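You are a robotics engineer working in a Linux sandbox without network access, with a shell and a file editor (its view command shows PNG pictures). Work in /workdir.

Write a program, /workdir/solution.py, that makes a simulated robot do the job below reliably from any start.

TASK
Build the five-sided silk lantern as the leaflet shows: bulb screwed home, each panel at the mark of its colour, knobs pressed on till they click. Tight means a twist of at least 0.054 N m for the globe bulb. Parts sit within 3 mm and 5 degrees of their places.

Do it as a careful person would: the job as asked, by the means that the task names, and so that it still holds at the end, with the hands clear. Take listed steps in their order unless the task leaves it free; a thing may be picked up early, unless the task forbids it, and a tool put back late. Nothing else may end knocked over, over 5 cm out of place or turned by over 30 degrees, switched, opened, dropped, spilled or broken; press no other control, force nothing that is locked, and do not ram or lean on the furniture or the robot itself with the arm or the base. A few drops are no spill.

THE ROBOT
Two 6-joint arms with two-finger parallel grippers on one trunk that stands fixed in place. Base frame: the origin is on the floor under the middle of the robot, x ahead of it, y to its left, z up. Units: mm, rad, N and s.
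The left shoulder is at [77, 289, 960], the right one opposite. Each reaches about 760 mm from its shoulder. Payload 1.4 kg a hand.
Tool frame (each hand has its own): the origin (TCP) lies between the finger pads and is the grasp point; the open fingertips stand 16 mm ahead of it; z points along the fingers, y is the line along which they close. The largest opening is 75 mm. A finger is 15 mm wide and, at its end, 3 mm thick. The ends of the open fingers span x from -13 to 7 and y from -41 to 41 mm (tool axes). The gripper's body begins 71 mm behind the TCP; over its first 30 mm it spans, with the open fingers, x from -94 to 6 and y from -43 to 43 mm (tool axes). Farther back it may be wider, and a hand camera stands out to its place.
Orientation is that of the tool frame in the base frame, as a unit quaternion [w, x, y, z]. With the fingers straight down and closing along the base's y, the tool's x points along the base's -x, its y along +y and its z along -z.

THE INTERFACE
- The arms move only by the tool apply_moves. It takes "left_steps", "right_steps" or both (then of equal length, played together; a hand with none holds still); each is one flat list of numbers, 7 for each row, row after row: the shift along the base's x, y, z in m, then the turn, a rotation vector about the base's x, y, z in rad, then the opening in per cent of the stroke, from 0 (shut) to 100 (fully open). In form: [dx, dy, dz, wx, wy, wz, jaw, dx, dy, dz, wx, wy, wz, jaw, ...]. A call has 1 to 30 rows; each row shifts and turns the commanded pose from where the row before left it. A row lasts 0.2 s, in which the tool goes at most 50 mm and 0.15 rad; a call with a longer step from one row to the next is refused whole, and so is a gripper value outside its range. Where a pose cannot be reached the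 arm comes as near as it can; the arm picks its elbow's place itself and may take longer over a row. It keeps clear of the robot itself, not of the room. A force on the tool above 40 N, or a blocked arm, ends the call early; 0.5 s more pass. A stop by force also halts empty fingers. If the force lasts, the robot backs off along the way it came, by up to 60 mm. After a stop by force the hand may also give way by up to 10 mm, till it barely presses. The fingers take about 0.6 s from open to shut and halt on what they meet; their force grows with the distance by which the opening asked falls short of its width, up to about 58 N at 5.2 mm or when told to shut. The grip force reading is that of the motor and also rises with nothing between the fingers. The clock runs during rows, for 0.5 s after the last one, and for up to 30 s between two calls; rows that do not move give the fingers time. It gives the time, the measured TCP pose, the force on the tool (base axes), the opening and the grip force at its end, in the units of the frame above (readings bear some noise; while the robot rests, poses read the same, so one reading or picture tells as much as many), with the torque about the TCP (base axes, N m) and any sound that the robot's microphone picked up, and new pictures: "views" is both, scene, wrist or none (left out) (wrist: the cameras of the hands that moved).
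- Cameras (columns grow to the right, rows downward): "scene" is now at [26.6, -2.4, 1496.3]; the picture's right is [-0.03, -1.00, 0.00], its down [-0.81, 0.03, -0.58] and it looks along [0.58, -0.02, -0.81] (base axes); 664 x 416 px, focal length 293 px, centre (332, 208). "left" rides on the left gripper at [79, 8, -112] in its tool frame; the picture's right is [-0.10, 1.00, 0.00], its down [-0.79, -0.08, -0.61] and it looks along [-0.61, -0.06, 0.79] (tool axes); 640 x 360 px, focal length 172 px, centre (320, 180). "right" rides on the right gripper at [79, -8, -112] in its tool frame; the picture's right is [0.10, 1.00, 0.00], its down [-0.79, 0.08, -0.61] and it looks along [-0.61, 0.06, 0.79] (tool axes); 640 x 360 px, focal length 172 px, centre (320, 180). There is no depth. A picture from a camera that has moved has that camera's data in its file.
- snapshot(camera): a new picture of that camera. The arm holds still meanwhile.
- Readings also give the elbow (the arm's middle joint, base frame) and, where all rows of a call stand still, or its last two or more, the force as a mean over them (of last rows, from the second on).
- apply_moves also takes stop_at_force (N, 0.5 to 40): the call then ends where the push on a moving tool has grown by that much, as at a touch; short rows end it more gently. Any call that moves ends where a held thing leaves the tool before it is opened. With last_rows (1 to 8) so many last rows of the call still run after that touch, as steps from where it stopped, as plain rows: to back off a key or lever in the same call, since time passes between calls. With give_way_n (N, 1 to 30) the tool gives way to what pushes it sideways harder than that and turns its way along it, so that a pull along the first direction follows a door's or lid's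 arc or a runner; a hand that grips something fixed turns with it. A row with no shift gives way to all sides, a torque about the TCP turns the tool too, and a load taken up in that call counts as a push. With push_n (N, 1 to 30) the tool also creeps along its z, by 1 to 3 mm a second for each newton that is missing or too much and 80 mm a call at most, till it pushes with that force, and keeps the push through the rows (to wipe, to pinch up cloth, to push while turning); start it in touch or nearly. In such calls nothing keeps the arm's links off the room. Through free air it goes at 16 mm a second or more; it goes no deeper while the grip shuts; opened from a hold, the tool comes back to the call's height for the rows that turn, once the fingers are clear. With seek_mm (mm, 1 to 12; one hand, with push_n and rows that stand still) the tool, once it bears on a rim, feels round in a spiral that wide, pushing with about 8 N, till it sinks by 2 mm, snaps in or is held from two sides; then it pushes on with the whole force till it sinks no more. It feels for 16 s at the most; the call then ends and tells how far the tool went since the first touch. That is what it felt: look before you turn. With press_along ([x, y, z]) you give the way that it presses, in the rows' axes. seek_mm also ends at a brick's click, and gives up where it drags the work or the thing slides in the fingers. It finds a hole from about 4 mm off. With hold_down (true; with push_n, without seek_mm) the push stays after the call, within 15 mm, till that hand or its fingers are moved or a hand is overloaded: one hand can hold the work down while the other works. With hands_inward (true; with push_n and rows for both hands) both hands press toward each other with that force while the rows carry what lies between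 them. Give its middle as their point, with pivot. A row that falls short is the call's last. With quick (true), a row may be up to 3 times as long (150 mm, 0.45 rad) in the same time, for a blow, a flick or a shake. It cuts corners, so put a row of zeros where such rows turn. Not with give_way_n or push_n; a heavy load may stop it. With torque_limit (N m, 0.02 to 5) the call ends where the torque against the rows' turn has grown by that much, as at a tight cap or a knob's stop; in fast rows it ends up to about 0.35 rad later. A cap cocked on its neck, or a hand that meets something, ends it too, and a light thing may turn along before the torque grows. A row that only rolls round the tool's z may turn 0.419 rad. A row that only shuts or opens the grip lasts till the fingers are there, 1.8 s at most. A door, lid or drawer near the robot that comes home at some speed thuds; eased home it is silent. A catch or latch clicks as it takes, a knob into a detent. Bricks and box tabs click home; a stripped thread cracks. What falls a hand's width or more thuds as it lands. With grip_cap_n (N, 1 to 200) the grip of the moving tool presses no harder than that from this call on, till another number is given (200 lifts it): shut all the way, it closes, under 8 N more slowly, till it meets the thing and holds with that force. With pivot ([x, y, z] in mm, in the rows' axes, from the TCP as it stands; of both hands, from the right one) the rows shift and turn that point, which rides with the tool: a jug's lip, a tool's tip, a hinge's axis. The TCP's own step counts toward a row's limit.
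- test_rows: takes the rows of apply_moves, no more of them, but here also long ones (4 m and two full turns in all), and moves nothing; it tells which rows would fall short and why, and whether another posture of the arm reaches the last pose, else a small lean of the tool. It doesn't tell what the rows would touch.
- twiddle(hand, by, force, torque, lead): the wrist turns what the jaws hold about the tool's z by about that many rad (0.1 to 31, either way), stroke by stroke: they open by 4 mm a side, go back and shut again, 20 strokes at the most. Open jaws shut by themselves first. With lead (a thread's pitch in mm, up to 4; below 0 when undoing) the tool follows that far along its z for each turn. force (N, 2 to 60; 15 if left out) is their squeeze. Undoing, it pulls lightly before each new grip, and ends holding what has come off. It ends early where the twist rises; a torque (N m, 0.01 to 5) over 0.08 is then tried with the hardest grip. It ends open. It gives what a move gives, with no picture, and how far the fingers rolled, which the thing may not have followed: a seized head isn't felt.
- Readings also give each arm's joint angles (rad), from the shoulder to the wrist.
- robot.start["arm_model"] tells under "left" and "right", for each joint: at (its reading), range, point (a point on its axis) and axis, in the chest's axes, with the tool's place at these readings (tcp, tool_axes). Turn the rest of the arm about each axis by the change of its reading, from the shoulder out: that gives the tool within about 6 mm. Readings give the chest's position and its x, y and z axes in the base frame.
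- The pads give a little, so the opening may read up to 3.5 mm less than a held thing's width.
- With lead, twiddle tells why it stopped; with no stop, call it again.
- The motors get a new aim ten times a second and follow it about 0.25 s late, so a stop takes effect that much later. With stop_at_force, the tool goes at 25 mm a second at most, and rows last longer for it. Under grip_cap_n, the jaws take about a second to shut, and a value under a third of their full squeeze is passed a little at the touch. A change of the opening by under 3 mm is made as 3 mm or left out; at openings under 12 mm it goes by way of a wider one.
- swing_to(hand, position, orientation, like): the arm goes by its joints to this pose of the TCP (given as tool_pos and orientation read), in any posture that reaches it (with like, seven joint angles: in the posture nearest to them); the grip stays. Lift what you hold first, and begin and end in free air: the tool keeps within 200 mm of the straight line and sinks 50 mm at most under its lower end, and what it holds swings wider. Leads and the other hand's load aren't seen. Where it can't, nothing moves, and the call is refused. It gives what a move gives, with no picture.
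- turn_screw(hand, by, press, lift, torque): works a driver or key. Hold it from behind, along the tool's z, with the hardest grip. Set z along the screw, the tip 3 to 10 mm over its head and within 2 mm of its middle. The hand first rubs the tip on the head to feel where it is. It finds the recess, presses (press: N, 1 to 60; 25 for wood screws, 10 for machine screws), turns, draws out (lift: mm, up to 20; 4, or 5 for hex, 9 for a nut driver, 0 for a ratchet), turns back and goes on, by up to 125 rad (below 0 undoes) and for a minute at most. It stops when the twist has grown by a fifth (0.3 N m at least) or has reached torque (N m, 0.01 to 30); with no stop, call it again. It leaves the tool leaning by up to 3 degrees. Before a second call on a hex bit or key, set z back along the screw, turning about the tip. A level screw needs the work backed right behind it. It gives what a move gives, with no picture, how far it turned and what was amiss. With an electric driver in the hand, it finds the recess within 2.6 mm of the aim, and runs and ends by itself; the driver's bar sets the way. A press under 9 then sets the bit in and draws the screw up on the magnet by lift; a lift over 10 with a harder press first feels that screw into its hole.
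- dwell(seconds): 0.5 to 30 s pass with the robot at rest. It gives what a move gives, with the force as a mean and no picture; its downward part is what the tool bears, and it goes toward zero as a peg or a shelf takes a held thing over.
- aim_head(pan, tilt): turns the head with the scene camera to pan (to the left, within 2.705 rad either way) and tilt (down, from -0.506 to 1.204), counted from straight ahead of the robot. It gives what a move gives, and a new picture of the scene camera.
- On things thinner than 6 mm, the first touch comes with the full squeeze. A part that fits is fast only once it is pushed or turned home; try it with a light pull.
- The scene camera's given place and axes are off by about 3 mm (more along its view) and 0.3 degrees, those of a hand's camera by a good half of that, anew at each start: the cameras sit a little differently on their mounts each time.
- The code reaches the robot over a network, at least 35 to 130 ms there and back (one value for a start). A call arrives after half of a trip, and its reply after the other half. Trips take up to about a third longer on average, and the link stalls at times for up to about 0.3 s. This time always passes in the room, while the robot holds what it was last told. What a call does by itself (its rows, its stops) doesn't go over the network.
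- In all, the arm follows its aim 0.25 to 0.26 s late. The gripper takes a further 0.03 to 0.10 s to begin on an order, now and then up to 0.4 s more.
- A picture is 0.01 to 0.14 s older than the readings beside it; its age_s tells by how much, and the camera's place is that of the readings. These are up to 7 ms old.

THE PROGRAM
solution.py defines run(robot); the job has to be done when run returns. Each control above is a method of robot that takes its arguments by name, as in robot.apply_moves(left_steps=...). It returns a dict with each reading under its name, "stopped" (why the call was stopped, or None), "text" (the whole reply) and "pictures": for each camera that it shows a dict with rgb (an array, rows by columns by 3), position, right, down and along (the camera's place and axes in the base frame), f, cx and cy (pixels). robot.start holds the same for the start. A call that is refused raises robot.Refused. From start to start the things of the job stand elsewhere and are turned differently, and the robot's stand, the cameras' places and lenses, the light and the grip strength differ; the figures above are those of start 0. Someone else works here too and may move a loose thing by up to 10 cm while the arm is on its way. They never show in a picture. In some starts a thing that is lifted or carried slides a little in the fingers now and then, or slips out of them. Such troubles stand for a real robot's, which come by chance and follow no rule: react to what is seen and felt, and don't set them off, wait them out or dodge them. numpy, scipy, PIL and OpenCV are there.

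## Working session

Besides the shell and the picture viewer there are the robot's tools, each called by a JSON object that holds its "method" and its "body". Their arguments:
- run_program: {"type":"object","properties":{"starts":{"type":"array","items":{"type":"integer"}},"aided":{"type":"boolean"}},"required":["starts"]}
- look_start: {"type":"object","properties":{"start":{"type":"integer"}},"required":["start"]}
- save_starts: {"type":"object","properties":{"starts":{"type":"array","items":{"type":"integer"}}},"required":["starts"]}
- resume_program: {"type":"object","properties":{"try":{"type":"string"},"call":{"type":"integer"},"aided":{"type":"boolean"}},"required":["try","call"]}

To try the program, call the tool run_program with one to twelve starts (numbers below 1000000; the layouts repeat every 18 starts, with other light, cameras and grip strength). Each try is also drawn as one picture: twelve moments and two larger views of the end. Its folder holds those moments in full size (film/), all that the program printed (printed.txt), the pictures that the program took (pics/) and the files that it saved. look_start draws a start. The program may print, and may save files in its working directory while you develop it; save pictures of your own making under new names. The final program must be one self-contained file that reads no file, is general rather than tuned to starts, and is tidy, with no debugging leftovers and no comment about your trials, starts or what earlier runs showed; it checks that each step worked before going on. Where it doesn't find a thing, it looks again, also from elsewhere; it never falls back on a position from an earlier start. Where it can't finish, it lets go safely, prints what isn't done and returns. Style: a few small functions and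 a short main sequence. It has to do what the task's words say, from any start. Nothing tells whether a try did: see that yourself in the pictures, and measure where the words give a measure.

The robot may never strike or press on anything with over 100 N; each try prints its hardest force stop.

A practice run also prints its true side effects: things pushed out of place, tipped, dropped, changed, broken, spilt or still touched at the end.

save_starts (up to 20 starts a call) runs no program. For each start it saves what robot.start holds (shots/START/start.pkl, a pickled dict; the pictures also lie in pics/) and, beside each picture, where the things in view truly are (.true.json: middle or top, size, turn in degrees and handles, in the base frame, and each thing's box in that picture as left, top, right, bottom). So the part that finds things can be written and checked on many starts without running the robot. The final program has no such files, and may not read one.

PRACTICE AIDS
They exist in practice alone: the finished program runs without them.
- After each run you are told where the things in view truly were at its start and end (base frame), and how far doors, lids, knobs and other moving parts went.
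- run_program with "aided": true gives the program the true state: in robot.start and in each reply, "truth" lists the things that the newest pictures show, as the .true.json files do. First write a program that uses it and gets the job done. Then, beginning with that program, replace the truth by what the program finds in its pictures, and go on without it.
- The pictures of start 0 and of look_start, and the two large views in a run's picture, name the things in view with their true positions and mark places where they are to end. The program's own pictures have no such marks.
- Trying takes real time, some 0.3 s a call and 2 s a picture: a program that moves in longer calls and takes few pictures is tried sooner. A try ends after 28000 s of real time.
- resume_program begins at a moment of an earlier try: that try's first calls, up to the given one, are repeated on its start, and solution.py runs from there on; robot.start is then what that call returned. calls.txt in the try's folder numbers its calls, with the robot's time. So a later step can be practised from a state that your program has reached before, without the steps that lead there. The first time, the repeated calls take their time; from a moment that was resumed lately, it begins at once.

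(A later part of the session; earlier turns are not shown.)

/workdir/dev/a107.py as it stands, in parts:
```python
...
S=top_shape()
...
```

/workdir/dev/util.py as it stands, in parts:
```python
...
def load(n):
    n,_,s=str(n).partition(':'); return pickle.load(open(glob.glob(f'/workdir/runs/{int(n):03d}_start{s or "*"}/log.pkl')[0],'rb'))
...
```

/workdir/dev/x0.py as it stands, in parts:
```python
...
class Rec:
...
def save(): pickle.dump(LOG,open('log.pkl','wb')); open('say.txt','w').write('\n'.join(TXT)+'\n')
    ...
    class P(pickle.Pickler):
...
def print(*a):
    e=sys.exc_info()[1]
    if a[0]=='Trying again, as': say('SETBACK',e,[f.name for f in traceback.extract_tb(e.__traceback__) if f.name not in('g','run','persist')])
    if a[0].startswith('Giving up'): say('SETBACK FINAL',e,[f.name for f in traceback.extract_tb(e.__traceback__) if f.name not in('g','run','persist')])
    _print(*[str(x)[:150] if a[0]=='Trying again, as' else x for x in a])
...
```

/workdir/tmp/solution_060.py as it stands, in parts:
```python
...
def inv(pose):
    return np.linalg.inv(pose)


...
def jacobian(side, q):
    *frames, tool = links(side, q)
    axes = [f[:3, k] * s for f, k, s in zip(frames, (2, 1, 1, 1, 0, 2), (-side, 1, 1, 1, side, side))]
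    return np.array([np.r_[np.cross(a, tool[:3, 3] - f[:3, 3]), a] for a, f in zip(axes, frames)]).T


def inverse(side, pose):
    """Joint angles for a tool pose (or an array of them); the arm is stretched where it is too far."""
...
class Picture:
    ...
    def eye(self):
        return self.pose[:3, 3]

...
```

{"method": "run_program", "body": {"starts": [303,304,212], "aided": true}}

```text
start 303: the program ran to its end; ended at 1441 s after 822 calls; force stops 0; side effects: none; picture: runs/062_start303/film.png
truly, at the start (base frame, mm): lantern base middle [383.0, -8.0, 770.0], turned 81.0 degrees; grooved post middle [435.0, -200.0, 816.0], turned -172.0 degrees; blue silk panel middle [316.0, -267.0, 801.0], turned 10.0 degrees; grooved post middle [441.0, -245.0, 816.0], turned -172.0 degrees; red silk panel middle [330.0, -343.0, 801.0], turned 10.0 degrees; grooved post middle [447.0, -289.0, 816.0], turned -172.0 degrees; yellow silk panel middle [310.0, -236.0, 801.0], turned 10.0 degrees; grooved post middle [453.0, -334.0, 816.0], turned -172.0 degrees; green silk panel middle [323.0, -307.0, 801.0], turned 10.0 degrees; grooved post middle [460.0, -378.0, 816.0], turned -172.0 degrees; purple silk panel middle [335.0, -373.0, 801.0], turned 10.0 degrees; five-sided crown ring middle [420.0, 219.0, 745.0], turned -90.0 degrees; globe bulb middle [415.0, 377.0, 756.0], turned -130.0 degrees; brass ball knob middle [292.0, 208.0, 750.0], turned -14.0 degrees; brass ball knob middle [195.0, 78.0, 750.0], turned -81.0 degrees; brass ball knob middle [297.0, 260.0, 750.0], turned -126.0 degrees
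truly, at the end (base frame, mm): lantern base middle [317.0, -79.0, 770.0], turned 82.0 degrees; grooved post middle [391.0, -46.0, 832.0], turned 29.0 degrees; blue silk panel middle [275.0, -107.0, 829.0], turned 118.0 degrees; grooved post middle [315.0, -9.0, 832.0], turned 100.0 degrees; red silk panel middle [337.0, -138.0, 829.0], turned 10.0 degrees; grooved post middle [379.0, -130.0, 832.0], turned -43.0 degrees; yellow silk panel middle [385.0, -89.0, 829.0], turned 82.0 degrees; grooved post middle [256.0, -70.0, 832.0], turned 172.0 degrees; green silk panel middle [352.0, -27.0, 829.0], turned -26.0 degrees; grooved post middle [296.0, -145.0, 832.0], turned -115.0 degrees; purple silk panel middle [285.0, -40.0, 829.0], turned 46.0 degrees; five-sided crown ring middle [336.0, -76.0, 890.0], turned -62.0 degrees; globe bulb middle [327.0, -80.0, 818.0], turned 105.0 degrees; brass ball knob middle [379.0, -130.0, 905.0], turned -169.0 degrees; brass ball knob middle [296.0, -145.0, 905.0], turned -160.0 degrees; brass ball knob middle [256.0, -70.0, 905.0], turned -26.0 degrees
Trying again, as the knob is not where it was
521   [apply_moves]  heard: snap
554   [apply_moves]  heard: snap
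573   [apply_moves] stopped in row 6 (left hand): the held thing left the tool; the commanded pose is now the measured one heard: thud stopped in row 6 (left hand): the held thing left the tool; the c
Trying again, as the left arm was stopped: stopped in row 6 (left hand): the held thing left the tool; the commanded pose is now the measured one
Trying again, as the knob is not where it was
618   [apply_moves]  heard: snap
660   [apply_moves]  heard: snap
Trying again, as the fingers missed the knob
742   [apply_moves] stopped in row 18 (left hand): the held thing left the tool; the commanded pose is now the measured one stopped in row 18 (left hand): the held thing left the tool; the commanded p
Trying again, as the left arm was stopped: stopped in row 18 (left hand): the held thing left the tool; the commanded pose is now the measured one
Trying again, as the knob is not where it was
818   [apply_moves]  heard: snap
The lantern is built.

start 304: the program ran to its end; ended at 1289 s after 781 calls; force stops 0; side effects: none; picture: runs/062_start304/film.png
truly, at the start (base frame, mm): lantern base middle [426.0, -31.0, 770.0], turned -88.0 degrees; grooved post middle [545.0, -253.0, 816.0], turned -177.0 degrees; blue silk panel middle [369.0, -272.0, 801.0], turned 6.0 degrees; grooved post middle [547.0, -298.0, 816.0], turned -177.0 degrees; red silk panel middle [377.0, -348.0, 801.0], turned 6.0 degrees; grooved post middle [550.0, -343.0, 816.0], turned -177.0 degrees; yellow silk panel middle [366.0, -240.0, 801.0], turned 6.0 degrees; grooved post middle [552.0, -388.0, 816.0], turned -177.0 degrees; green silk panel middle [373.0, -312.0, 801.0], turned 6.0 degrees; grooved post middle [554.0, -433.0, 816.0], turned -177.0 degrees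; purple silk panel middle [381.0, -379.0, 801.0], turned 6.0 degrees; five-sided crown ring middle [512.0, 179.0, 745.0], turned -89.0 degrees; globe bulb middle [548.0, 346.0, 756.0], turned 94.0 degrees; brass ball knob middle [370.0, 132.0, 750.0], turned -56.0 degrees; brass ball knob middle [390.0, 190.0, 750.0], turned 63.0 degrees; brass ball knob middle [328.0, 142.0, 750.0], turned 79.0 degrees
truly, at the end (base frame, mm): lantern base middle [378.0, -97.0, 770.0], turned -68.0 degrees; grooved post middle [436.0, -74.0, 832.0], turned 21.0 degrees; blue silk panel middle [399.0, -51.0, 829.0], turned -32.0 degrees; grooved post middle [364.0, -29.0, 832.0], turned 94.0 degrees; red silk panel middle [331.0, -56.0, 829.0], turned 40.0 degrees; grooved post middle [415.0, -156.0, 832.0], turned -50.0 degrees; yellow silk panel middle [315.0, -122.0, 829.0], turned 112.0 degrees; grooved post middle [299.0, -83.0, 832.0], turned 166.0 degrees; green silk panel middle [372.0, -159.0, 829.0], turned 4.0 degrees; grooved post middle [330.0, -162.0, 832.0], turned -122.0 degrees; purple silk panel middle [425.0, -115.0, 829.0], turned 76.0 degrees; five-sided crown ring middle [375.0, -108.0, 890.0], turned -140.0 degrees; globe bulb middle [369.0, -101.0, 818.0], turned -144.0 degrees; brass ball knob middle [330.0, -162.0, 905.0], turned -100.0 degrees; brass ball knob middle [436.0, -74.0, 905.0], turned 93.0 degrees; brass ball knob middle [415.0, -156.0, 905.0], turned 35.0 degrees
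628   [apply_moves]  heard: snap
668   [apply_moves]  heard: snap
706   [apply_moves]  heard: snap
742   [apply_moves]  heard: snap
777   [apply_moves]  heard: snap
The lantern is built.

start 212: the program ran to its end; ended at 1279 s after 771 calls; force stops 0; side effects: none; picture: runs/062_start212/film.png
truly, at the start (base frame, mm): lantern base middle [431.0, -105.0, 770.0], turned -94.0 degrees; grooved post middle [471.0, -295.0, 816.0], turned -171.0 degrees; blue silk panel middle [335.0, -298.0, 801.0], turned 4.0 degrees; grooved post middle [478.0, -339.0, 816.0], turned -171.0 degrees; red silk panel middle [340.0, -375.0, 801.0], turned 4.0 degrees; grooved post middle [485.0, -383.0, 816.0], turned -171.0 degrees; yellow silk panel middle [333.0, -267.0, 801.0], turned 4.0 degrees; grooved post middle [492.0, -428.0, 816.0], turned -171.0 degrees; green silk panel middle [338.0, -339.0, 801.0], turned 4.0 degrees; grooved post middle [499.0, -472.0, 816.0], turned -171.0 degrees; purple silk panel middle [342.0, -406.0, 801.0], turned 4.0 degrees; five-sided crown ring middle [456.0, 196.0, 745.0], turned -86.0 degrees; globe bulb middle [316.0, 399.0, 756.0], turned 156.0 degrees; brass ball knob middle [290.0, 62.0, 750.0], turned 74.0 degrees; brass ball knob middle [239.0, 60.0, 750.0], turned -66.0 degrees; brass ball knob middle [321.0, 119.0, 750.0], turned 175.0 degrees
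truly, at the end (base frame, mm): lantern base middle [363.0, -107.0, 770.0], turned -68.0 degrees; grooved post middle [420.0, -85.0, 832.0], turned 22.0 degrees; blue silk panel middle [385.0, -62.0, 829.0], turned -33.0 degrees; grooved post middle [349.0, -39.0, 832.0], turned 93.0 degrees; red silk panel middle [316.0, -66.0, 829.0], turned 39.0 degrees; grooved post middle [399.0, -167.0, 832.0], turned -50.0 degrees; yellow silk panel middle [299.0, -133.0, 829.0], turned 111.0 degrees; grooved post middle [284.0, -93.0, 832.0], turned 165.0 degrees; green silk panel middle [356.0, -169.0, 829.0], turned 3.0 degrees; grooved post middle [315.0, -172.0, 832.0], turned -123.0 degrees; purple silk panel middle [410.0, -126.0, 829.0], turned 75.0 degrees; five-sided crown ring middle [360.0, -118.0, 890.0], turned -140.0 degrees; globe bulb middle [353.0, -111.0, 818.0], turned 80.0 degrees; brass ball knob middle [284.0, -93.0, 905.0], turned -45.0 degrees; brass ball knob middle [399.0, -167.0, 905.0], turned 145.0 degrees; brass ball knob middle [315.0, -172.0, 905.0], turned -53.0 degrees
Trying again, as the fingers missed the knob
597   [apply_moves]  heard: snap
636   [apply_moves]  heard: snap
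671   [apply_moves]  heard: snap
705   [apply_moves]  heard: snap
Trying again, as no grasp takes the knob to its place
767   [apply_moves]  heard: snap
The lantern is built.
```

```bash
cd /workdir; grep -n "TAKE.*panel\|gripped 3\.\|gripped 2\.[0-9] " runs/062_start303/say.txt | head; echo; awk '$1>=545 && $1<=585' runs/062_start212/say.txt | cut -c1-190; echo ...;  awk '$1>=700 && $1<=745' runs/062_start212/say.txt | cut -c1-190
```

```text
196:287 TAKE yellow panel right cost 0.4 lean 20 20 [313.2 -238.2 746.1]
203:297   gripped 3.1 [-2.6 0.0 -1.9 0.0 -0.6 0.0] F [-0.4 0.0 1.4]
221:318 TAKE blue panel right cost 0.4 lean 10 10 [328.0 -271.8 746.2]
228:327   gripped 3.1 [-1.3 0.0 -2.8 0.0 -0.2 0.0] F [0.2 0.1 1.2]
246:349 TAKE green panel right cost 0.6 lean 30 30 [335.6 -308.3 746.1]
253:361   gripped 3.1 [-1.7 0.0 -2.7 0.0 -0.2 0.0] F [-0.3 -0.3 1.8]
271:381 TAKE red panel right cost 0.3 lean 10 10 [342.7 -341.1 746.1]
278:390   gripped 3.1 [-1.6 0.0 -2.0 0.0 -0.5 0.0] F [-0.4 -0.6 1.5]
296:410 TAKE purple panel right cost 0.3 lean 10 10 [349.3 -376.5 746.0]
303:422   gripped 3.1 [-0.5 0.0 -0.7 0.0 -0.1 0.0] F [0.1 0.1 1.4]

549   table felt dz 6.8 F [0.0 0.2 -2.4]
550     l see knob 16/0.54 [4.8 -0.4 3.0 0.1 -0.7 -0.1] 
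553 SETBACK the fingers missed the knob ['set_knob', 'build_in', 'bring', 'take']
555 TAKE knob left cost 0.8 lean 10 10 [284.2 224.6 740.1]
557     l see knob 36/0.90 [-22.6 6.2 -2.4 0.3 1.3 -0.1] 
560     l see knob 38/0.97 [0.0 -0.2 -0.4 0.1 0.1 0.0] 
567   table felt dz -0.9 F [-0.3 -0.5 -1.8]
568     l see knob 34/0.90 [0.1 -0.2 -0.3 0.0 0.0 -0.0] 
574   gripped 17.9 [-1.3 0.0 -1.9 0.0 -0.2 0.0] F [-0.9 0.6 0.7]
576     l held knob 30/0.82 [0.5 -0.1 0.0 0.0 0.0 0.0] 
578     l see ring 298/0.78 [-1.0 2.2 -4.2 0.9 1.0 0.1] 
578     l held knob 29/0.77 [-0.1 -0.1 -0.0 -0.0 0.0 0.0] 
581    glide [-2.2 0.1 14.7 -0.0 0.0 0.0] F [0.6 -0.6 0.6] o 17.9
582     l see ring 236/0.75 [-1.1 -0.7 -0.3 -0.0 -0.1 -0.0] 
582     l held knob 34/0.92 [0.1 -0.0 0.0 -0.0 0.0 0.0] 
582    aimed [-2.0 1.4 15.1 -0.1 0.1 0.1] F [0.6 -0.6 0.6] o 17.9
...
700    dip [0.4 -0.9 0.5 -2.0 -0.5 0.1] F [0.7 -1.3 1.5] o 17.9
701    glide [-0.2 0.1 0.6 0.1 0.1 -0.0] F [-0.2 1.7 2.1] o 17.9
702    bear [0.6 0.3 -0.2 0.5 -0.0 0.1] F [-0.4 1.4 9.7] o 17.9
703    bear [0.5 0.3 -0.8 0.7 0.0 -0.0] F [-0.0 1.2 12.3] o 17.9
704    bear [0.7 0.1 -1.1 0.7 0.0 -0.0] F [-0.1 0.6 14.0] o 17.9
705   [apply_moves]  heard: snap
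705    bear [1.1 -0.4 -2.2 0.7 -0.1 -0.0] F [-0.2 0.6 16.6] o 17.9
706    bear [-0.1 -2.2 -0.5 0.4 0.4 -0.3] F [0.6 -0.2 1.8] o 17.9
708    truth knob [-58.8 42.9 165.0] y-67 t0; knob [21.0 -69.1 165.0] y122 t0; knob [-58.7 -42.3 165.0] y-75 t0;
708 CHECKPOINT s20
711     l see knob 21/0.66 [25.0 1.9 7.6 0.1 -2.2 -0.3] 
711   size_up [2.2 -8.0 8.4 -40.0 73.8 46.9]
711 SETBACK no grasp takes the knob to its place ['set_knob', 'build_in', 'bring', 'next_move']
713   spot knob [265.8 345.6 740.0] 0.67
715     l see knob 31/0.79 [-27.1 -7.9 -1.9 -0.6 2.6 0.1] 
715   size_up [-8.4 -1.9 -0.9 0.0 0.0 -0.4]
715 TAKE knob left cost 1.2 lean 20 20 [257.4 343.7 739.1]
717     l see knob 40/1.00 [0.0 1.9 0.8 0.2 0.3 0.3] 
721     l see knob 39/1.00 [-0.6 0.2 -0.1 -0.0 0.0 -0.0] 
728   table felt dz 1.3 F [0.2 0.8 -0.7]
729     l see knob 39/1.00 [-0.5 0.5 0.6 -0.1 -0.1 -0.0] 
731   gripped 17.9 [-0.2 0.0 -0.4 0.0 0.2 0.0] F [0.2 -0.5 0.8]
733     l held knob 28/0.81 [-0.1 -0.2 0.0 0.0 0.0 -0.0] 
735     l see ring 331/0.79 [3.1 -3.5 0.8 -0.2 1.0 0.3] 
735     l held knob 31/0.87 [0.2 0.0 0.0 -0.0 0.0 0.0] 
740    glide [-2.2 1.0 9.5 0.0 0.5 0.1] F [-0.6 -0.8 -0.3] o 17.9
741     l see ring 295/0.72 [-1.5 -0.1 -0.4 0.3 -0.1 -0.0] 
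741     l held knob 30/0.82 [-0.0 0.1 -0.0 -0.0 0.0 0.0] 
741    aimed [-1.3 2.2 9.7 -0.3 0.3 0.2] F [-0.6 -0.8 -0.3] o 17.9
744    settle [0.5 0.4 8.7 0.2 0.1 0.1] F [-2.0 0.4 -0.5] o 17.9
```

```bash
cd /workdir; awk '$1>=520 && $1<=556' runs/062_start212/say.txt | cut -c1-190; echo; grep -h "see knob" runs/05[89]*/say.txt runs/062*/say.txt | awk '{gsub(/[][]/,""); d=sqrt($6*$6+$7*$7); if (d>14) print FILENAME,$0}' | wc -l;  grep -h "see knob" runs/05[89]*/say.txt runs/062*/say.txt | wc -l; grep -h "SETBACK" runs/05[89]*/say.txt runs/062*/say.txt | sed 's/^[0-9]* //; s/row [0-9]*/row/' | cut -c1-200 | sort | uniq -c | sort -rn; cat dev/ov.py
```

```text
520    dip [-0.3 -3.3 18.8 -0.2 -0.0 0.3] F [-2.1 0.5 -1.1] o 33.9
527    settle [0.7 0.1 19.1 0.2 0.1 -0.0] F [-0.5 1.0 -1.5] o 33.9
528    dip [1.5 -0.2 15.2 -0.0 -0.3 -0.0] F [0.7 -1.4 -1.0] o 33.9
530    dip [2.5 -1.3 3.6 -0.9 -1.2 -0.0] F [1.1 -2.0 -1.7] o 33.9
531    glide [-0.7 0.7 -0.8 -0.1 -0.0 0.0] F [-1.3 2.2 2.2] o 33.9
532    bear [0.0 0.0 -1.4 -0.1 -0.0 0.0] F [-0.6 1.2 2.4] o 33.9
533    bear [-0.4 0.4 -0.8 -0.0 0.1 0.0] F [-0.0 0.0 -0.7] o 33.9
536     l see base 544/0.83 [0.3 -0.5 -0.1 -0.0 0.2 -0.1] 
536     l see ring 250/0.89 [0.3 -0.1 -0.3 0.1 0.0 -0.1] 
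536    truth ring [2.3 -8.7 150.0] y-163 t0;
537 CHECKPOINT s16
537 TAKE knob left cost 0.6 lean 10 10 [355.6 324.3 740.1]
539     l see knob 22/0.57 [24.4 3.1 6.1 0.2 -1.5 -0.1] 
542     l see knob 22/0.57 [0.1 -0.2 -0.2 -0.0 0.0 -0.0] 
549   table felt dz 6.8 F [0.0 0.2 -2.4]
550     l see knob 16/0.54 [4.8 -0.4 3.0 0.1 -0.7 -0.1] 
553 SETBACK the fingers missed the knob ['set_knob', 'build_in', 'bring', 'take']
555 TAKE knob left cost 0.8 lean 10 10 [284.2 224.6 740.1]

9
495
      5 SETBACK the knob is not where it was ['set_knob', 'build_in', 'bring', 'size_up', 'size_up_knob', 'sight']
      4 SETBACK the left arm was stopped: stopped in row (left hand): the force on the tool passed its limit at 40 N (the readings are from after the stop); the commanded pose is now the measured one ['set_bu
      3 SETBACK the right arm was stopped: stopped in row (right hand): the held thing left the tool; the commanded pose is now the measured one ['place_base', 'drag_base', 'glide', 'follow', 'follow', 'play'
      3 SETBACK the fingers missed the knob ['set_knob', 'build_in', 'bring', 'take']
      2 SETBACK the left arm was stopped: stopped in row (left hand): the held thing left the tool; the commanded pose is now the measured one ['set_knob', 'build_in', 'bring', 'put', 'go', 'travel', 'travel'
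      2 SETBACK the left arm was stopped: stopped in row (left hand): the force on the tool passed its limit at 45 N (the readings are from after the stop); the commanded pose is now the measured one ['set_bu
      2 SETBACK the furniture is in the way to the bulb ['set_bulb', 'build_in', 'bring', 'take', 'close_in', 'approach']
      2 SETBACK the fingers missed the knob ['set_knob', 'build_in', 'bring', 'leave', 'take']
      1 SETBACK the ring is not where it was ['set_ring', 'build_in', 'bring', 'take', 'close_in', 'approach', 'sight']
      1 SETBACK the right arm was stopped: stopped in row (right hand): the held thing left the tool; the commanded pose is now the measured one ['set_post', 'build_in', 'bring', 'put', 'withdraw', 'glide', '
      1 SETBACK the right arm was stopped: stopped in row (right hand): the held thing left the tool; the commanded pose is now the measured one ['set_knob', 'build_in', 'bring', 'put', 'withdraw', 'glide', '
      1 SETBACK the right arm was stopped: stopped in row (right hand): the held thing left the tool; the commanded pose is now the measured one ['set_knob', 'build_in', 'bring', 'put', 'go', 'travel', 'trave
      1 SETBACK the left arm was stopped: stopped in row (left hand): the held thing left the tool; the commanded pose is now the measured one ['set_ring', 'build_in', 'bring', 'put', 'go', 'travel', 'travel'
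      1 SETBACK the left arm was stopped: stopped in row (left hand): the held thing left the tool; the commanded pose is now the measured one ['set_knob', 'build_in', 'bring', 'leave', 'put', 'go', 'travel',
      1 SETBACK the left arm was stopped: stopped in row (left hand): the force on the tool passed its limit at 47 N (the readings are from after the stop); the commanded pose is now the measured one ['set_bu
      1 SETBACK the left arm was stopped: stopped in row (left hand): the force on the tool passed its limit at 46 N (the readings are from after the stop); the commanded pose is now the measured one ['set_bu
      1 SETBACK the left arm was stopped: stopped in row (left hand): the force on the tool passed its limit at 44 N (the readings are from after the stop); the commanded pose is now the measured one ['set_bu
      1 SETBACK the left arm was stopped: stopped in row (left hand): the force on the tool passed its limit at 43 N (the readings are from after the stop); the commanded pose is now the measured one ['set_bu
      1 SETBACK the knob is not where it was ['set_knob', 'build_in', 'bring', 'take', 'close_in', 'approach', 'sight']
      1 SETBACK the base is not where it was ['place_base', 'drag_base', 'close_in', 'approach', 'sight']
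      1 SETBACK no grasp takes the knob to its place ['set_knob', 'build_in', 'bring', 'next_move']
from util import *
# ov.py run[:start] cols scale box|- call[n|e]...   n: no overlay, e: expected too
Lg=load(sys.argv[1]); box=None if sys.argv[4]=='-' else [int(x) for x in sys.argv[4].split(',')]; sc=int(sys.argv[3]); ims=[]
for c in sys.argv[5:]:
    r=[r for r in Lg if r.get('n',0)<=int(c.rstrip('ne')) and r['pictures']][-1]; rgb=cv2.imdecode(list(r['pictures'].values())[0]['rgb'],1)
    im=cv2.resize((255*(rgb[:,:,::-1]/255.)**.75).astype(np.uint8),None,fx=sc,fy=sc,interpolation=cv2.INTER_CUBIC)
    for k,(n,px,ex) in enumerate(r.get('fits',[]) if 'n' not in c else []):
        for P,col in ([(ex,(255,255,255))] if 'e' in c else [])+[(px,[(0,255,0),(0,0,255),(255,255,0),(255,0,255)][k%4])]:
            for u in P:
                if np.all(np.abs(u)<5000): cv2.circle(im,tuple(((u+.5)*sc*8-4).astype(int)),6,col,-1,cv2.LINE_AA,3)
    if box: im=im[box[1]*sc:box[3]*sc,box[0]*sc:box[2]*sc].copy()
    cv2.putText(im,str(r['n']),(5,15),0,.5,(0,255,255)); ims.append(im)
sheet(ims,int(sys.argv[2]))
```

```bash
cd /workdir/dev; python ov.py 62:212 2 1 - 539e 550e 711e 715e; grep -n "spot knob" ../runs/062_start212/say.txt; grep -h "see knob" ../runs/05[289]*/say.txt ../runs/05[34]*/say.txt ../runs/062*/say.txt | awk '{gsub(/[][]/,""); d=sqrt($6*$6+$7*$7); if (d>12) print $0}'
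```

```text
7:5   spot knob [355.6 324.3 740.1] 0.71
8:5   spot knob [284.2 224.6 740.1] 0.67
9:5   spot knob [323.6 112.0 740.4] 0.67
10:5   spot knob [292.0 54.6 740.3] 0.64
11:5   spot knob [241.4 52.8 740.3] 0.45
482:713   spot knob [265.8 345.6 740.0] 0.67
648     r see knob 25/0.73 6.6 11.6 5.0 1.0 -0.5 0.2 
785     l see knob 10/0.30 33.0 -12.4 15.7 -1.8 -3.7 0.7 BAD
472     l see knob 25/0.89 -10.3 8.5 0.2 0.2 0.8 0.2 
480     l see knob 31/0.91 25.6 7.5 5.7 0.3 -1.4 -0.1 
494     l see knob 20/0.50 27.4 4.7 10.4 0.3 -2.4 0.7 
512     l see knob 24/0.60 20.4 2.1 -1.9 0.1 -1.1 -0.5 
570     l see knob 10/0.33 26.5 5.5 7.5 0.2 -2.7 8.4 BAD
722     r see knob 35/0.88 2.9 13.6 3.8 1.0 -0.6 0.3 
477     l see knob 23/0.82 -11.3 6.7 -0.0 0.0 0.8 0.3 
518     r see knob 39/0.98 15.3 -0.6 3.3 0.4 -0.3 -0.5 
543     r see knob 32/0.87 -9.6 7.3 0.3 0.6 0.0 0.5 
775     l see knob 36/0.90 -11.9 5.8 -2.9 -0.1 0.6 0.3 
893     r see knob 34/0.85 -19.0 14.5 -2.2 0.5 0.0 0.5 
951     l see knob 27/0.72 20.6 -18.1 0.9 -1.2 -1.8 0.1 
539     l see knob 22/0.57 24.4 3.1 6.1 0.2 -1.5 -0.1 
557     l see knob 36/0.90 -22.6 6.2 -2.4 0.3 1.3 -0.1 
711     l see knob 21/0.66 25.0 1.9 7.6 0.1 -2.2 -0.3 
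715     l see knob 31/0.79 -27.1 -7.9 -1.9 -0.6 2.6 0.1 
690     r see knob 23/0.74 15.7 -5.2 9.4 0.6 -1.0 1.3 
```

View /workdir/tmp/a.png

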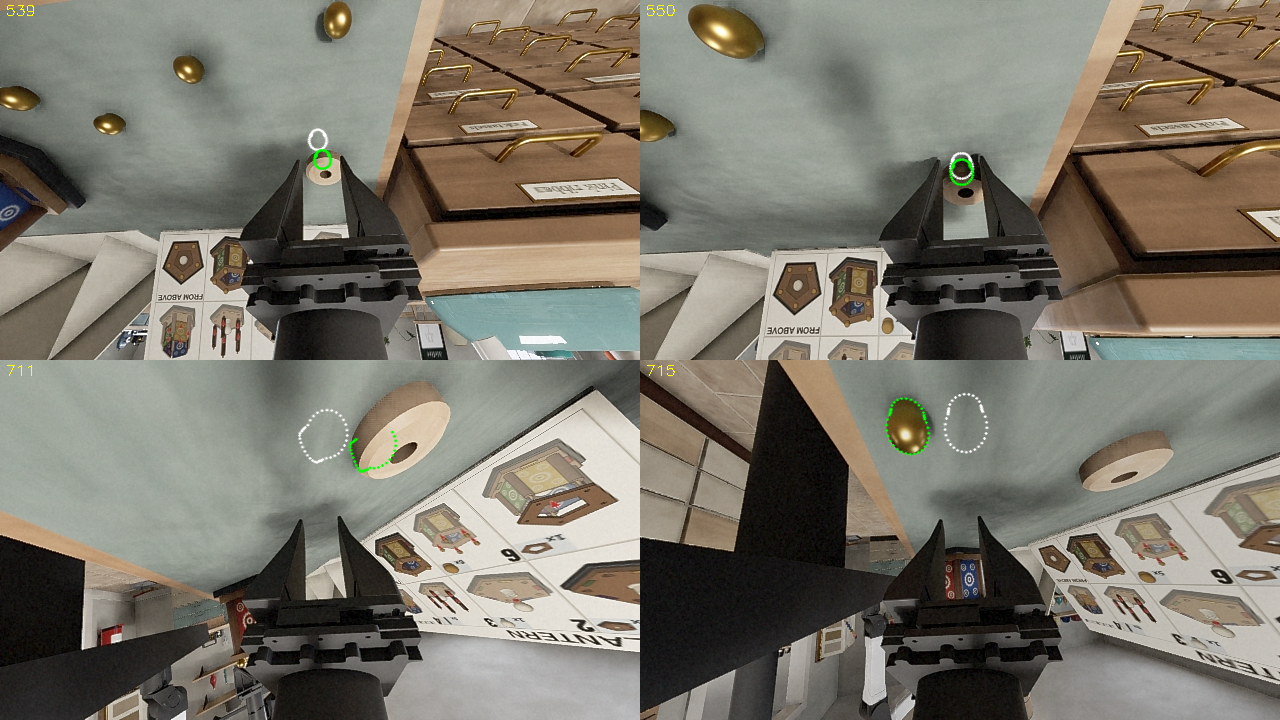

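```bash
cd /workdir; sed -n 70,96p runs/061_start304/calls.txt | tr '\n' ';'; echo; ls runs/061_start304/pics/*.png | sed 's/.*\///' | sed -n 10,40p | tr '\n' ' '; echo; echo; sed -n 640,672p runs/060_start206/calls.txt | tr '\n' ';'; echo; ls runs/060_start206/pics/*.png | sed 's/.*\///' | tail -42 | tr '\n' ' '; echo; grep -c snapshot runs/060_start206/calls.txt; head -661 runs/060_start206/calls.txt | grep -c snapshot;  ls runs/060_start206/pics/*.png | wc -l; head -86 runs/061_start304/calls.txt | grep -c snapshot; awk '$1>=55 && $1<=110' runs/062_start304/say.txt | cut -c1-150
```

```text
70 164.0 s snapshot;71 166.3 s apply_moves;72 167.3 s apply_moves;73 168.7 s apply_moves;74 170.2 s apply_moves;75 171.6 s apply_moves;76 173.3 s apply_moves;77 174.8 s apply_moves;78 176.0 s apply_moves;79 177.8 s apply_moves;80 179.7 s apply_moves;81 179.8 s snapshot;82 180.6 s snapshot;83 183.6 s apply_moves;84 185.4 s apply_moves;85 185.5 s snapshot;86 189.3 s apply_moves;87 190.2 s swing_to;88 191.0 s swing_to;89 198.3 s apply_moves;90 200.4 s apply_moves;91 200.5 s snapshot;92 202.9 s apply_moves;93 206.1 s apply_moves;94 207.2 s apply_moves;95 209.8 s apply_moves;96 211.4 s apply_moves;
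028_right.png 030_right.png 032_right.png 037_right.png 040_right.png 042_right.png 047_right.png 049_right.png 051_right.png 054_right.png 059_right.png 063_left.png 066_left.png 069_left.png 075_left.png 079_left.png 080_right.png 085_left.png 086_right.png 098_left.png 099_right.png 103_left.png 110_right.png 177_right.png 179_right.png 186_right.png 194_right.png 196_right.png 201_right.png 219_right.png 221_right.png 

640 1031.2 s apply_moves;641 1032.5 s apply_moves;642 1033.7 s apply_moves;643 1035.5 s apply_moves;644 1037.2 s apply_moves;645 1039.0 s apply_moves;646 1040.8 s apply_moves;647 1042.5 s apply_moves;648 1044.3 s apply_moves;649 1047.1 s apply_moves;650 1047.1 s snapshot;651 1048.4 s apply_moves;652 1049.3 s apply_moves;653 1050.3 s apply_moves;654 1051.3 s apply_moves;655 1052.2 s apply_moves;656 1052.3 s snapshot;657 1054.5 s apply_moves;658 1055.9 s apply_moves;659 1056.9 s apply_moves;660 1057.8 s apply_moves;661 1059.1 s apply_moves;662 1059.9 s swing_to;663 1061.7 s apply_moves;664 1063.4 s apply_moves;665 1064.2 s swing_to;666 1068.0 s apply_moves;667 1073.3 s apply_moves;668 1073.4 s snapshot;669 1074.7 s apply_moves;670 1074.7 s snapshot;671 1077.0 s apply_moves;672 1077.9 s apply_moves;
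597_left.png 600_right.png 601_left.png 613_right.png 616_right.png 621_right.png 629_right.png 631_right.png 637_right.png 650_right.png 654_left.png 659_left.png 666_left.png 671_left.png 673_left.png 677_left.png 699_left.png 705_left.png 717_right.png 719_right.png 729_right.png 734_right.png 736_right.png 742_right.png 762_right.png 764_right.png 770_right.png 778_right.png 781_right.png 785_right.png 798_right.png 802_right.png 808_right.png 812_right.png 814_right.png 818_right.png 836_right.png 838_right.png 846_right.png 853_right.png 855_right.png 859_right.png 
157
133
161
27
55     r see base 273/0.92 [1.0 0.2 -0.6 -0.2 -0.2 0.1] 
55     r see base 273/0.92 [-0.0 0.0 0.9 0.0 -0.1 0.0] 
57     r see base 275/0.93 [-0.8 -0.2 -0.7 -0.1 0.1 -0.1] 
59     r see base 265/0.93 [0.1 0.5 -0.0 0.0 -0.0 0.0] 
63     r see base 250/0.91 [-0.7 0.1 1.5 0.2 0.1 0.1] 
67     r see base 276/0.92 [1.4 -0.0 -0.7 -0.2 -0.3 0.1] 
67     r see base 276/0.92 [-0.0 -0.0 0.7 0.1 -0.1 -0.0] 
67    truth base [10.1 0.0 30.0] y-90 t0;
68 CHECKPOINT s3
68   slid off by [6.2 5.2 0.0 -0.0 0.0 0.0] [0.4 0.6 0.3 0.3 0.4]
71   spot bulb [569.9 370.8 745.9] 0.69
71     l see bulb 46/0.84 [-0.0 -0.4 -2.0 -0.0 0.3 -0.3] 
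71   size_up [-4.0 2.4 0.2 -0.0 0.0 3.9]
71 TAKE bulb left cost 0.6 lean 30 40 [570.6 370.6 745.9]
73     l see bulb 39/0.95 [0.7 -0.6 1.4 -0.1 -0.2 0.2] 
77     l see bulb 37/0.90 [-0.7 -1.3 -0.5 0.0 0.1 0.5] 
81   gripped 38.6 [-0.6 0.0 -0.1 0.0 -0.1 0.0] F [-1.6 0.2 0.3]
83     l held bulb 32/0.84 [-21.4 -0.4 -39.4 0.0 0.4 -0.4] 
85   witness at [8.0 206.3 126.5] lean 29
86     l see base 212/0.89 [-1.3 -4.9 7.0 -0.4 -0.2 -0.2] 
86     l held bulb 39/0.97 [51.7 -0.6 -63.0 114.9 0.9 -138.5] 
87     r see base 317/0.85 [1.0 -1.8 -3.2 -0.3 0.1 -0.5] 
87     r held bulb 33/0.54 [60.9 -0.1 -59.0 98.2 0.2 -150.5] 
89    glide [1.1 -1.3 12.4 0.1 -0.8 -0.0] F [-0.7 -1.1 0.5] o 38.6
90     l see base 216/0.91 [-1.0 -1.2 0.1 0.1 0.1 -0.0] 
90     l held bulb 37/0.95 [40.4 0.2 -48.0 115.7 1.4 -137.1] 
91     r see base 292/0.83 [0.7 -0.1 -0.1 -0.0 -0.1 0.1] 
91     r held bulb 48/0.89 [41.0 -0.7 -48.9 116.0 2.2 -136.8] 
91    aimed [-0.1 -1.8 12.3 0.4 -1.1 -0.7] F [-0.7 -1.1 0.5] o 38.6
93    settle [0.3 -0.3 8.7 1.2 -0.9 0.1] F [-1.0 -3.0 -0.9] o 38.6
94    dip [0.2 -0.3 5.4 1.0 -0.9 0.1] F [-0.3 -3.0 0.5] o 38.6
97    dip [0.3 -0.3 1.6 0.7 -0.9 -0.2] F [1.2 0.2 3.1] o 38.6
98    glide [-0.1 -0.2 1.7 0.4 -0.2 0.5] F [1.0 -5.1 2.2] o 38.6
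99    bear [0.5 0.1 1.4 0.4 -0.1 0.4] F [0.7 -2.2 4.0] o 38.6
100    bear [0.2 0.1 1.9 0.4 -0.0 0.4] F [0.9 -2.6 2.1] o 38.6
101     l see base 217/0.90 [-0.1 -0.0 0.0 0.0 0.1 -0.1] 
101     l held bulb 36/0.93 [34.4 1.8 -39.5 117.8 1.7 -136.0] 
102     r see base 258/0.84 [0.2 -0.0 -0.0 -0.0 -0.0 0.0] 
102     r held bulb 30/0.86 [33.0 1.8 -41.4 120.7 1.8 -133.5] 
102    aimed [2.2 0.7 1.4 0.9 -2.4 -0.0] F [0.9 -2.6 2.1] o 38.6
105     l see base 287/0.91 [0.8 -0.0 1.9 -0.0 -0.0 0.0] 
105     l see bulb 39/0.95 [-0.0 -0.0 0.3 0.1 -0.0 -0.0] 
105    truth bulb [0.3 -0.3 84.0] y-165 t0;
106 CHECKPOINT s4
106   screw right 0 80
109     r see base 343/0.95 [-1.6 -0.6 1.9 0.0 0.2 0.1] 
109     r see bulb 38/0.93 [-0.1 -0.0 0.1 0.1 -0.1 -0.0] 
```

```bash
cd /workdir; python - <<'E'
from PIL import Image,ImageDraw
import glob,json,numpy as np,sys
sys.path.insert(0,'tmp')
import solution_060 as S
np.set_printoptions(precision=2,suppress=True)
def snap(run,call):
    n=sum(1 for l in open(f'runs/{run}/calls.txt') if int(l.split()[0])<=call and ('snapshot' in l or 'aim_head' in l))
    return sorted(glob.glob(f'runs/{run}/pics/*.png'))[n+2]
def cam(f):
    d=json.load(open(f[:-3]+'json')); P=np.eye(4); P[:3,:3]=np.c_[d['right'],d['down'],d['along']]; P[:3,3]=d['position']; return P
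M=np.eye(4); M[:3,:3]=[[0.0979,-0.7871,-0.609],[0.9952,0.0775,0.0599],[0,-0.6119,0.7909]]; M[:3,3]=[78.5,-7.09,-111.7]
ML=np.eye(4); ML[:3,:3]=[[-0.0979,-0.7871,-0.609],[0.9952,-0.0775,-0.0599],[0,-0.6119,0.7909]]; ML[:3,3]=[78.5,7.09,-111.7]
n=[snap('061_start304',c) for c in (81,82,85,91)]+[snap('060_start206',c) for c in (650,656,668,670)]
out=Image.new('RGB',(1280,4*360))
for i,k in enumerate(n):
    im=Image.open(k).convert('RGB'); side=1 if 'left' in k else -1
    T=cam(k)@np.linalg.inv(ML if side>0 else M); q=S.inverse(side,T); print(k[5:],T[:3,3].round(),T[:3,2],q,'sv',np.linalg.svd(S.jacobian(side,q)/np.array([1000]*3+[1]*3)[:,None])[1][-1].round(3))
    ImageDraw.Draw(im).text((4,4),k,fill='yellow'); out.paste(im,(i%2*640,i//2*360))
out.save('tmp/chk/a.png')
E
```

```text
061_start304/pics/098_left.png [ 360. -109.  846.] [ 0.59  0.23 -0.78] [ 1.22  1.06  1.02  1.08  2.25 -1.52] sv 0.075
061_start304/pics/099_right.png [ 497. -180.  889.] [ 0.25  0.41 -0.88] [ 0.2   0.53  1.53  0.73  1.22 -0.79] sv 0.12
061_start304/pics/103_left.png [ 327. -121.  885.] [ 0.59  0.24 -0.77] [ 1.29  1.06  0.87  1.3   2.25 -1.43] sv 0.062
061_start304/pics/110_right.png [ 366. -100.  885.] [ 0.02 -0.03 -1.  ] [0.59 0.58 1.46 1.11 1.6  0.03] sv 0.117
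060_start206/pics/699_left.png [243. 173. 817.] [-0.   -0.32 -0.95] [ 0.56 -0.03  2.54  0.45  1.3  -0.99] sv 0.136
060_start206/pics/705_left.png [239. 173. 792.] [-0.02 -0.31 -0.95] [ 0.57  0.05  2.59  0.34  1.29 -0.99] sv 0.132
060_start206/pics/717_right.png [241. 135. 808.] [-0.27  0.24 -0.93] [0.96 0.85 1.42 0.83 1.2  1.71] sv 0.111
060_start206/pics/719_right.png [249. 146. 800.] [-0.26  0.26 -0.93] [0.96 0.9  1.38 0.8  1.2  1.72] sv 0.108
```

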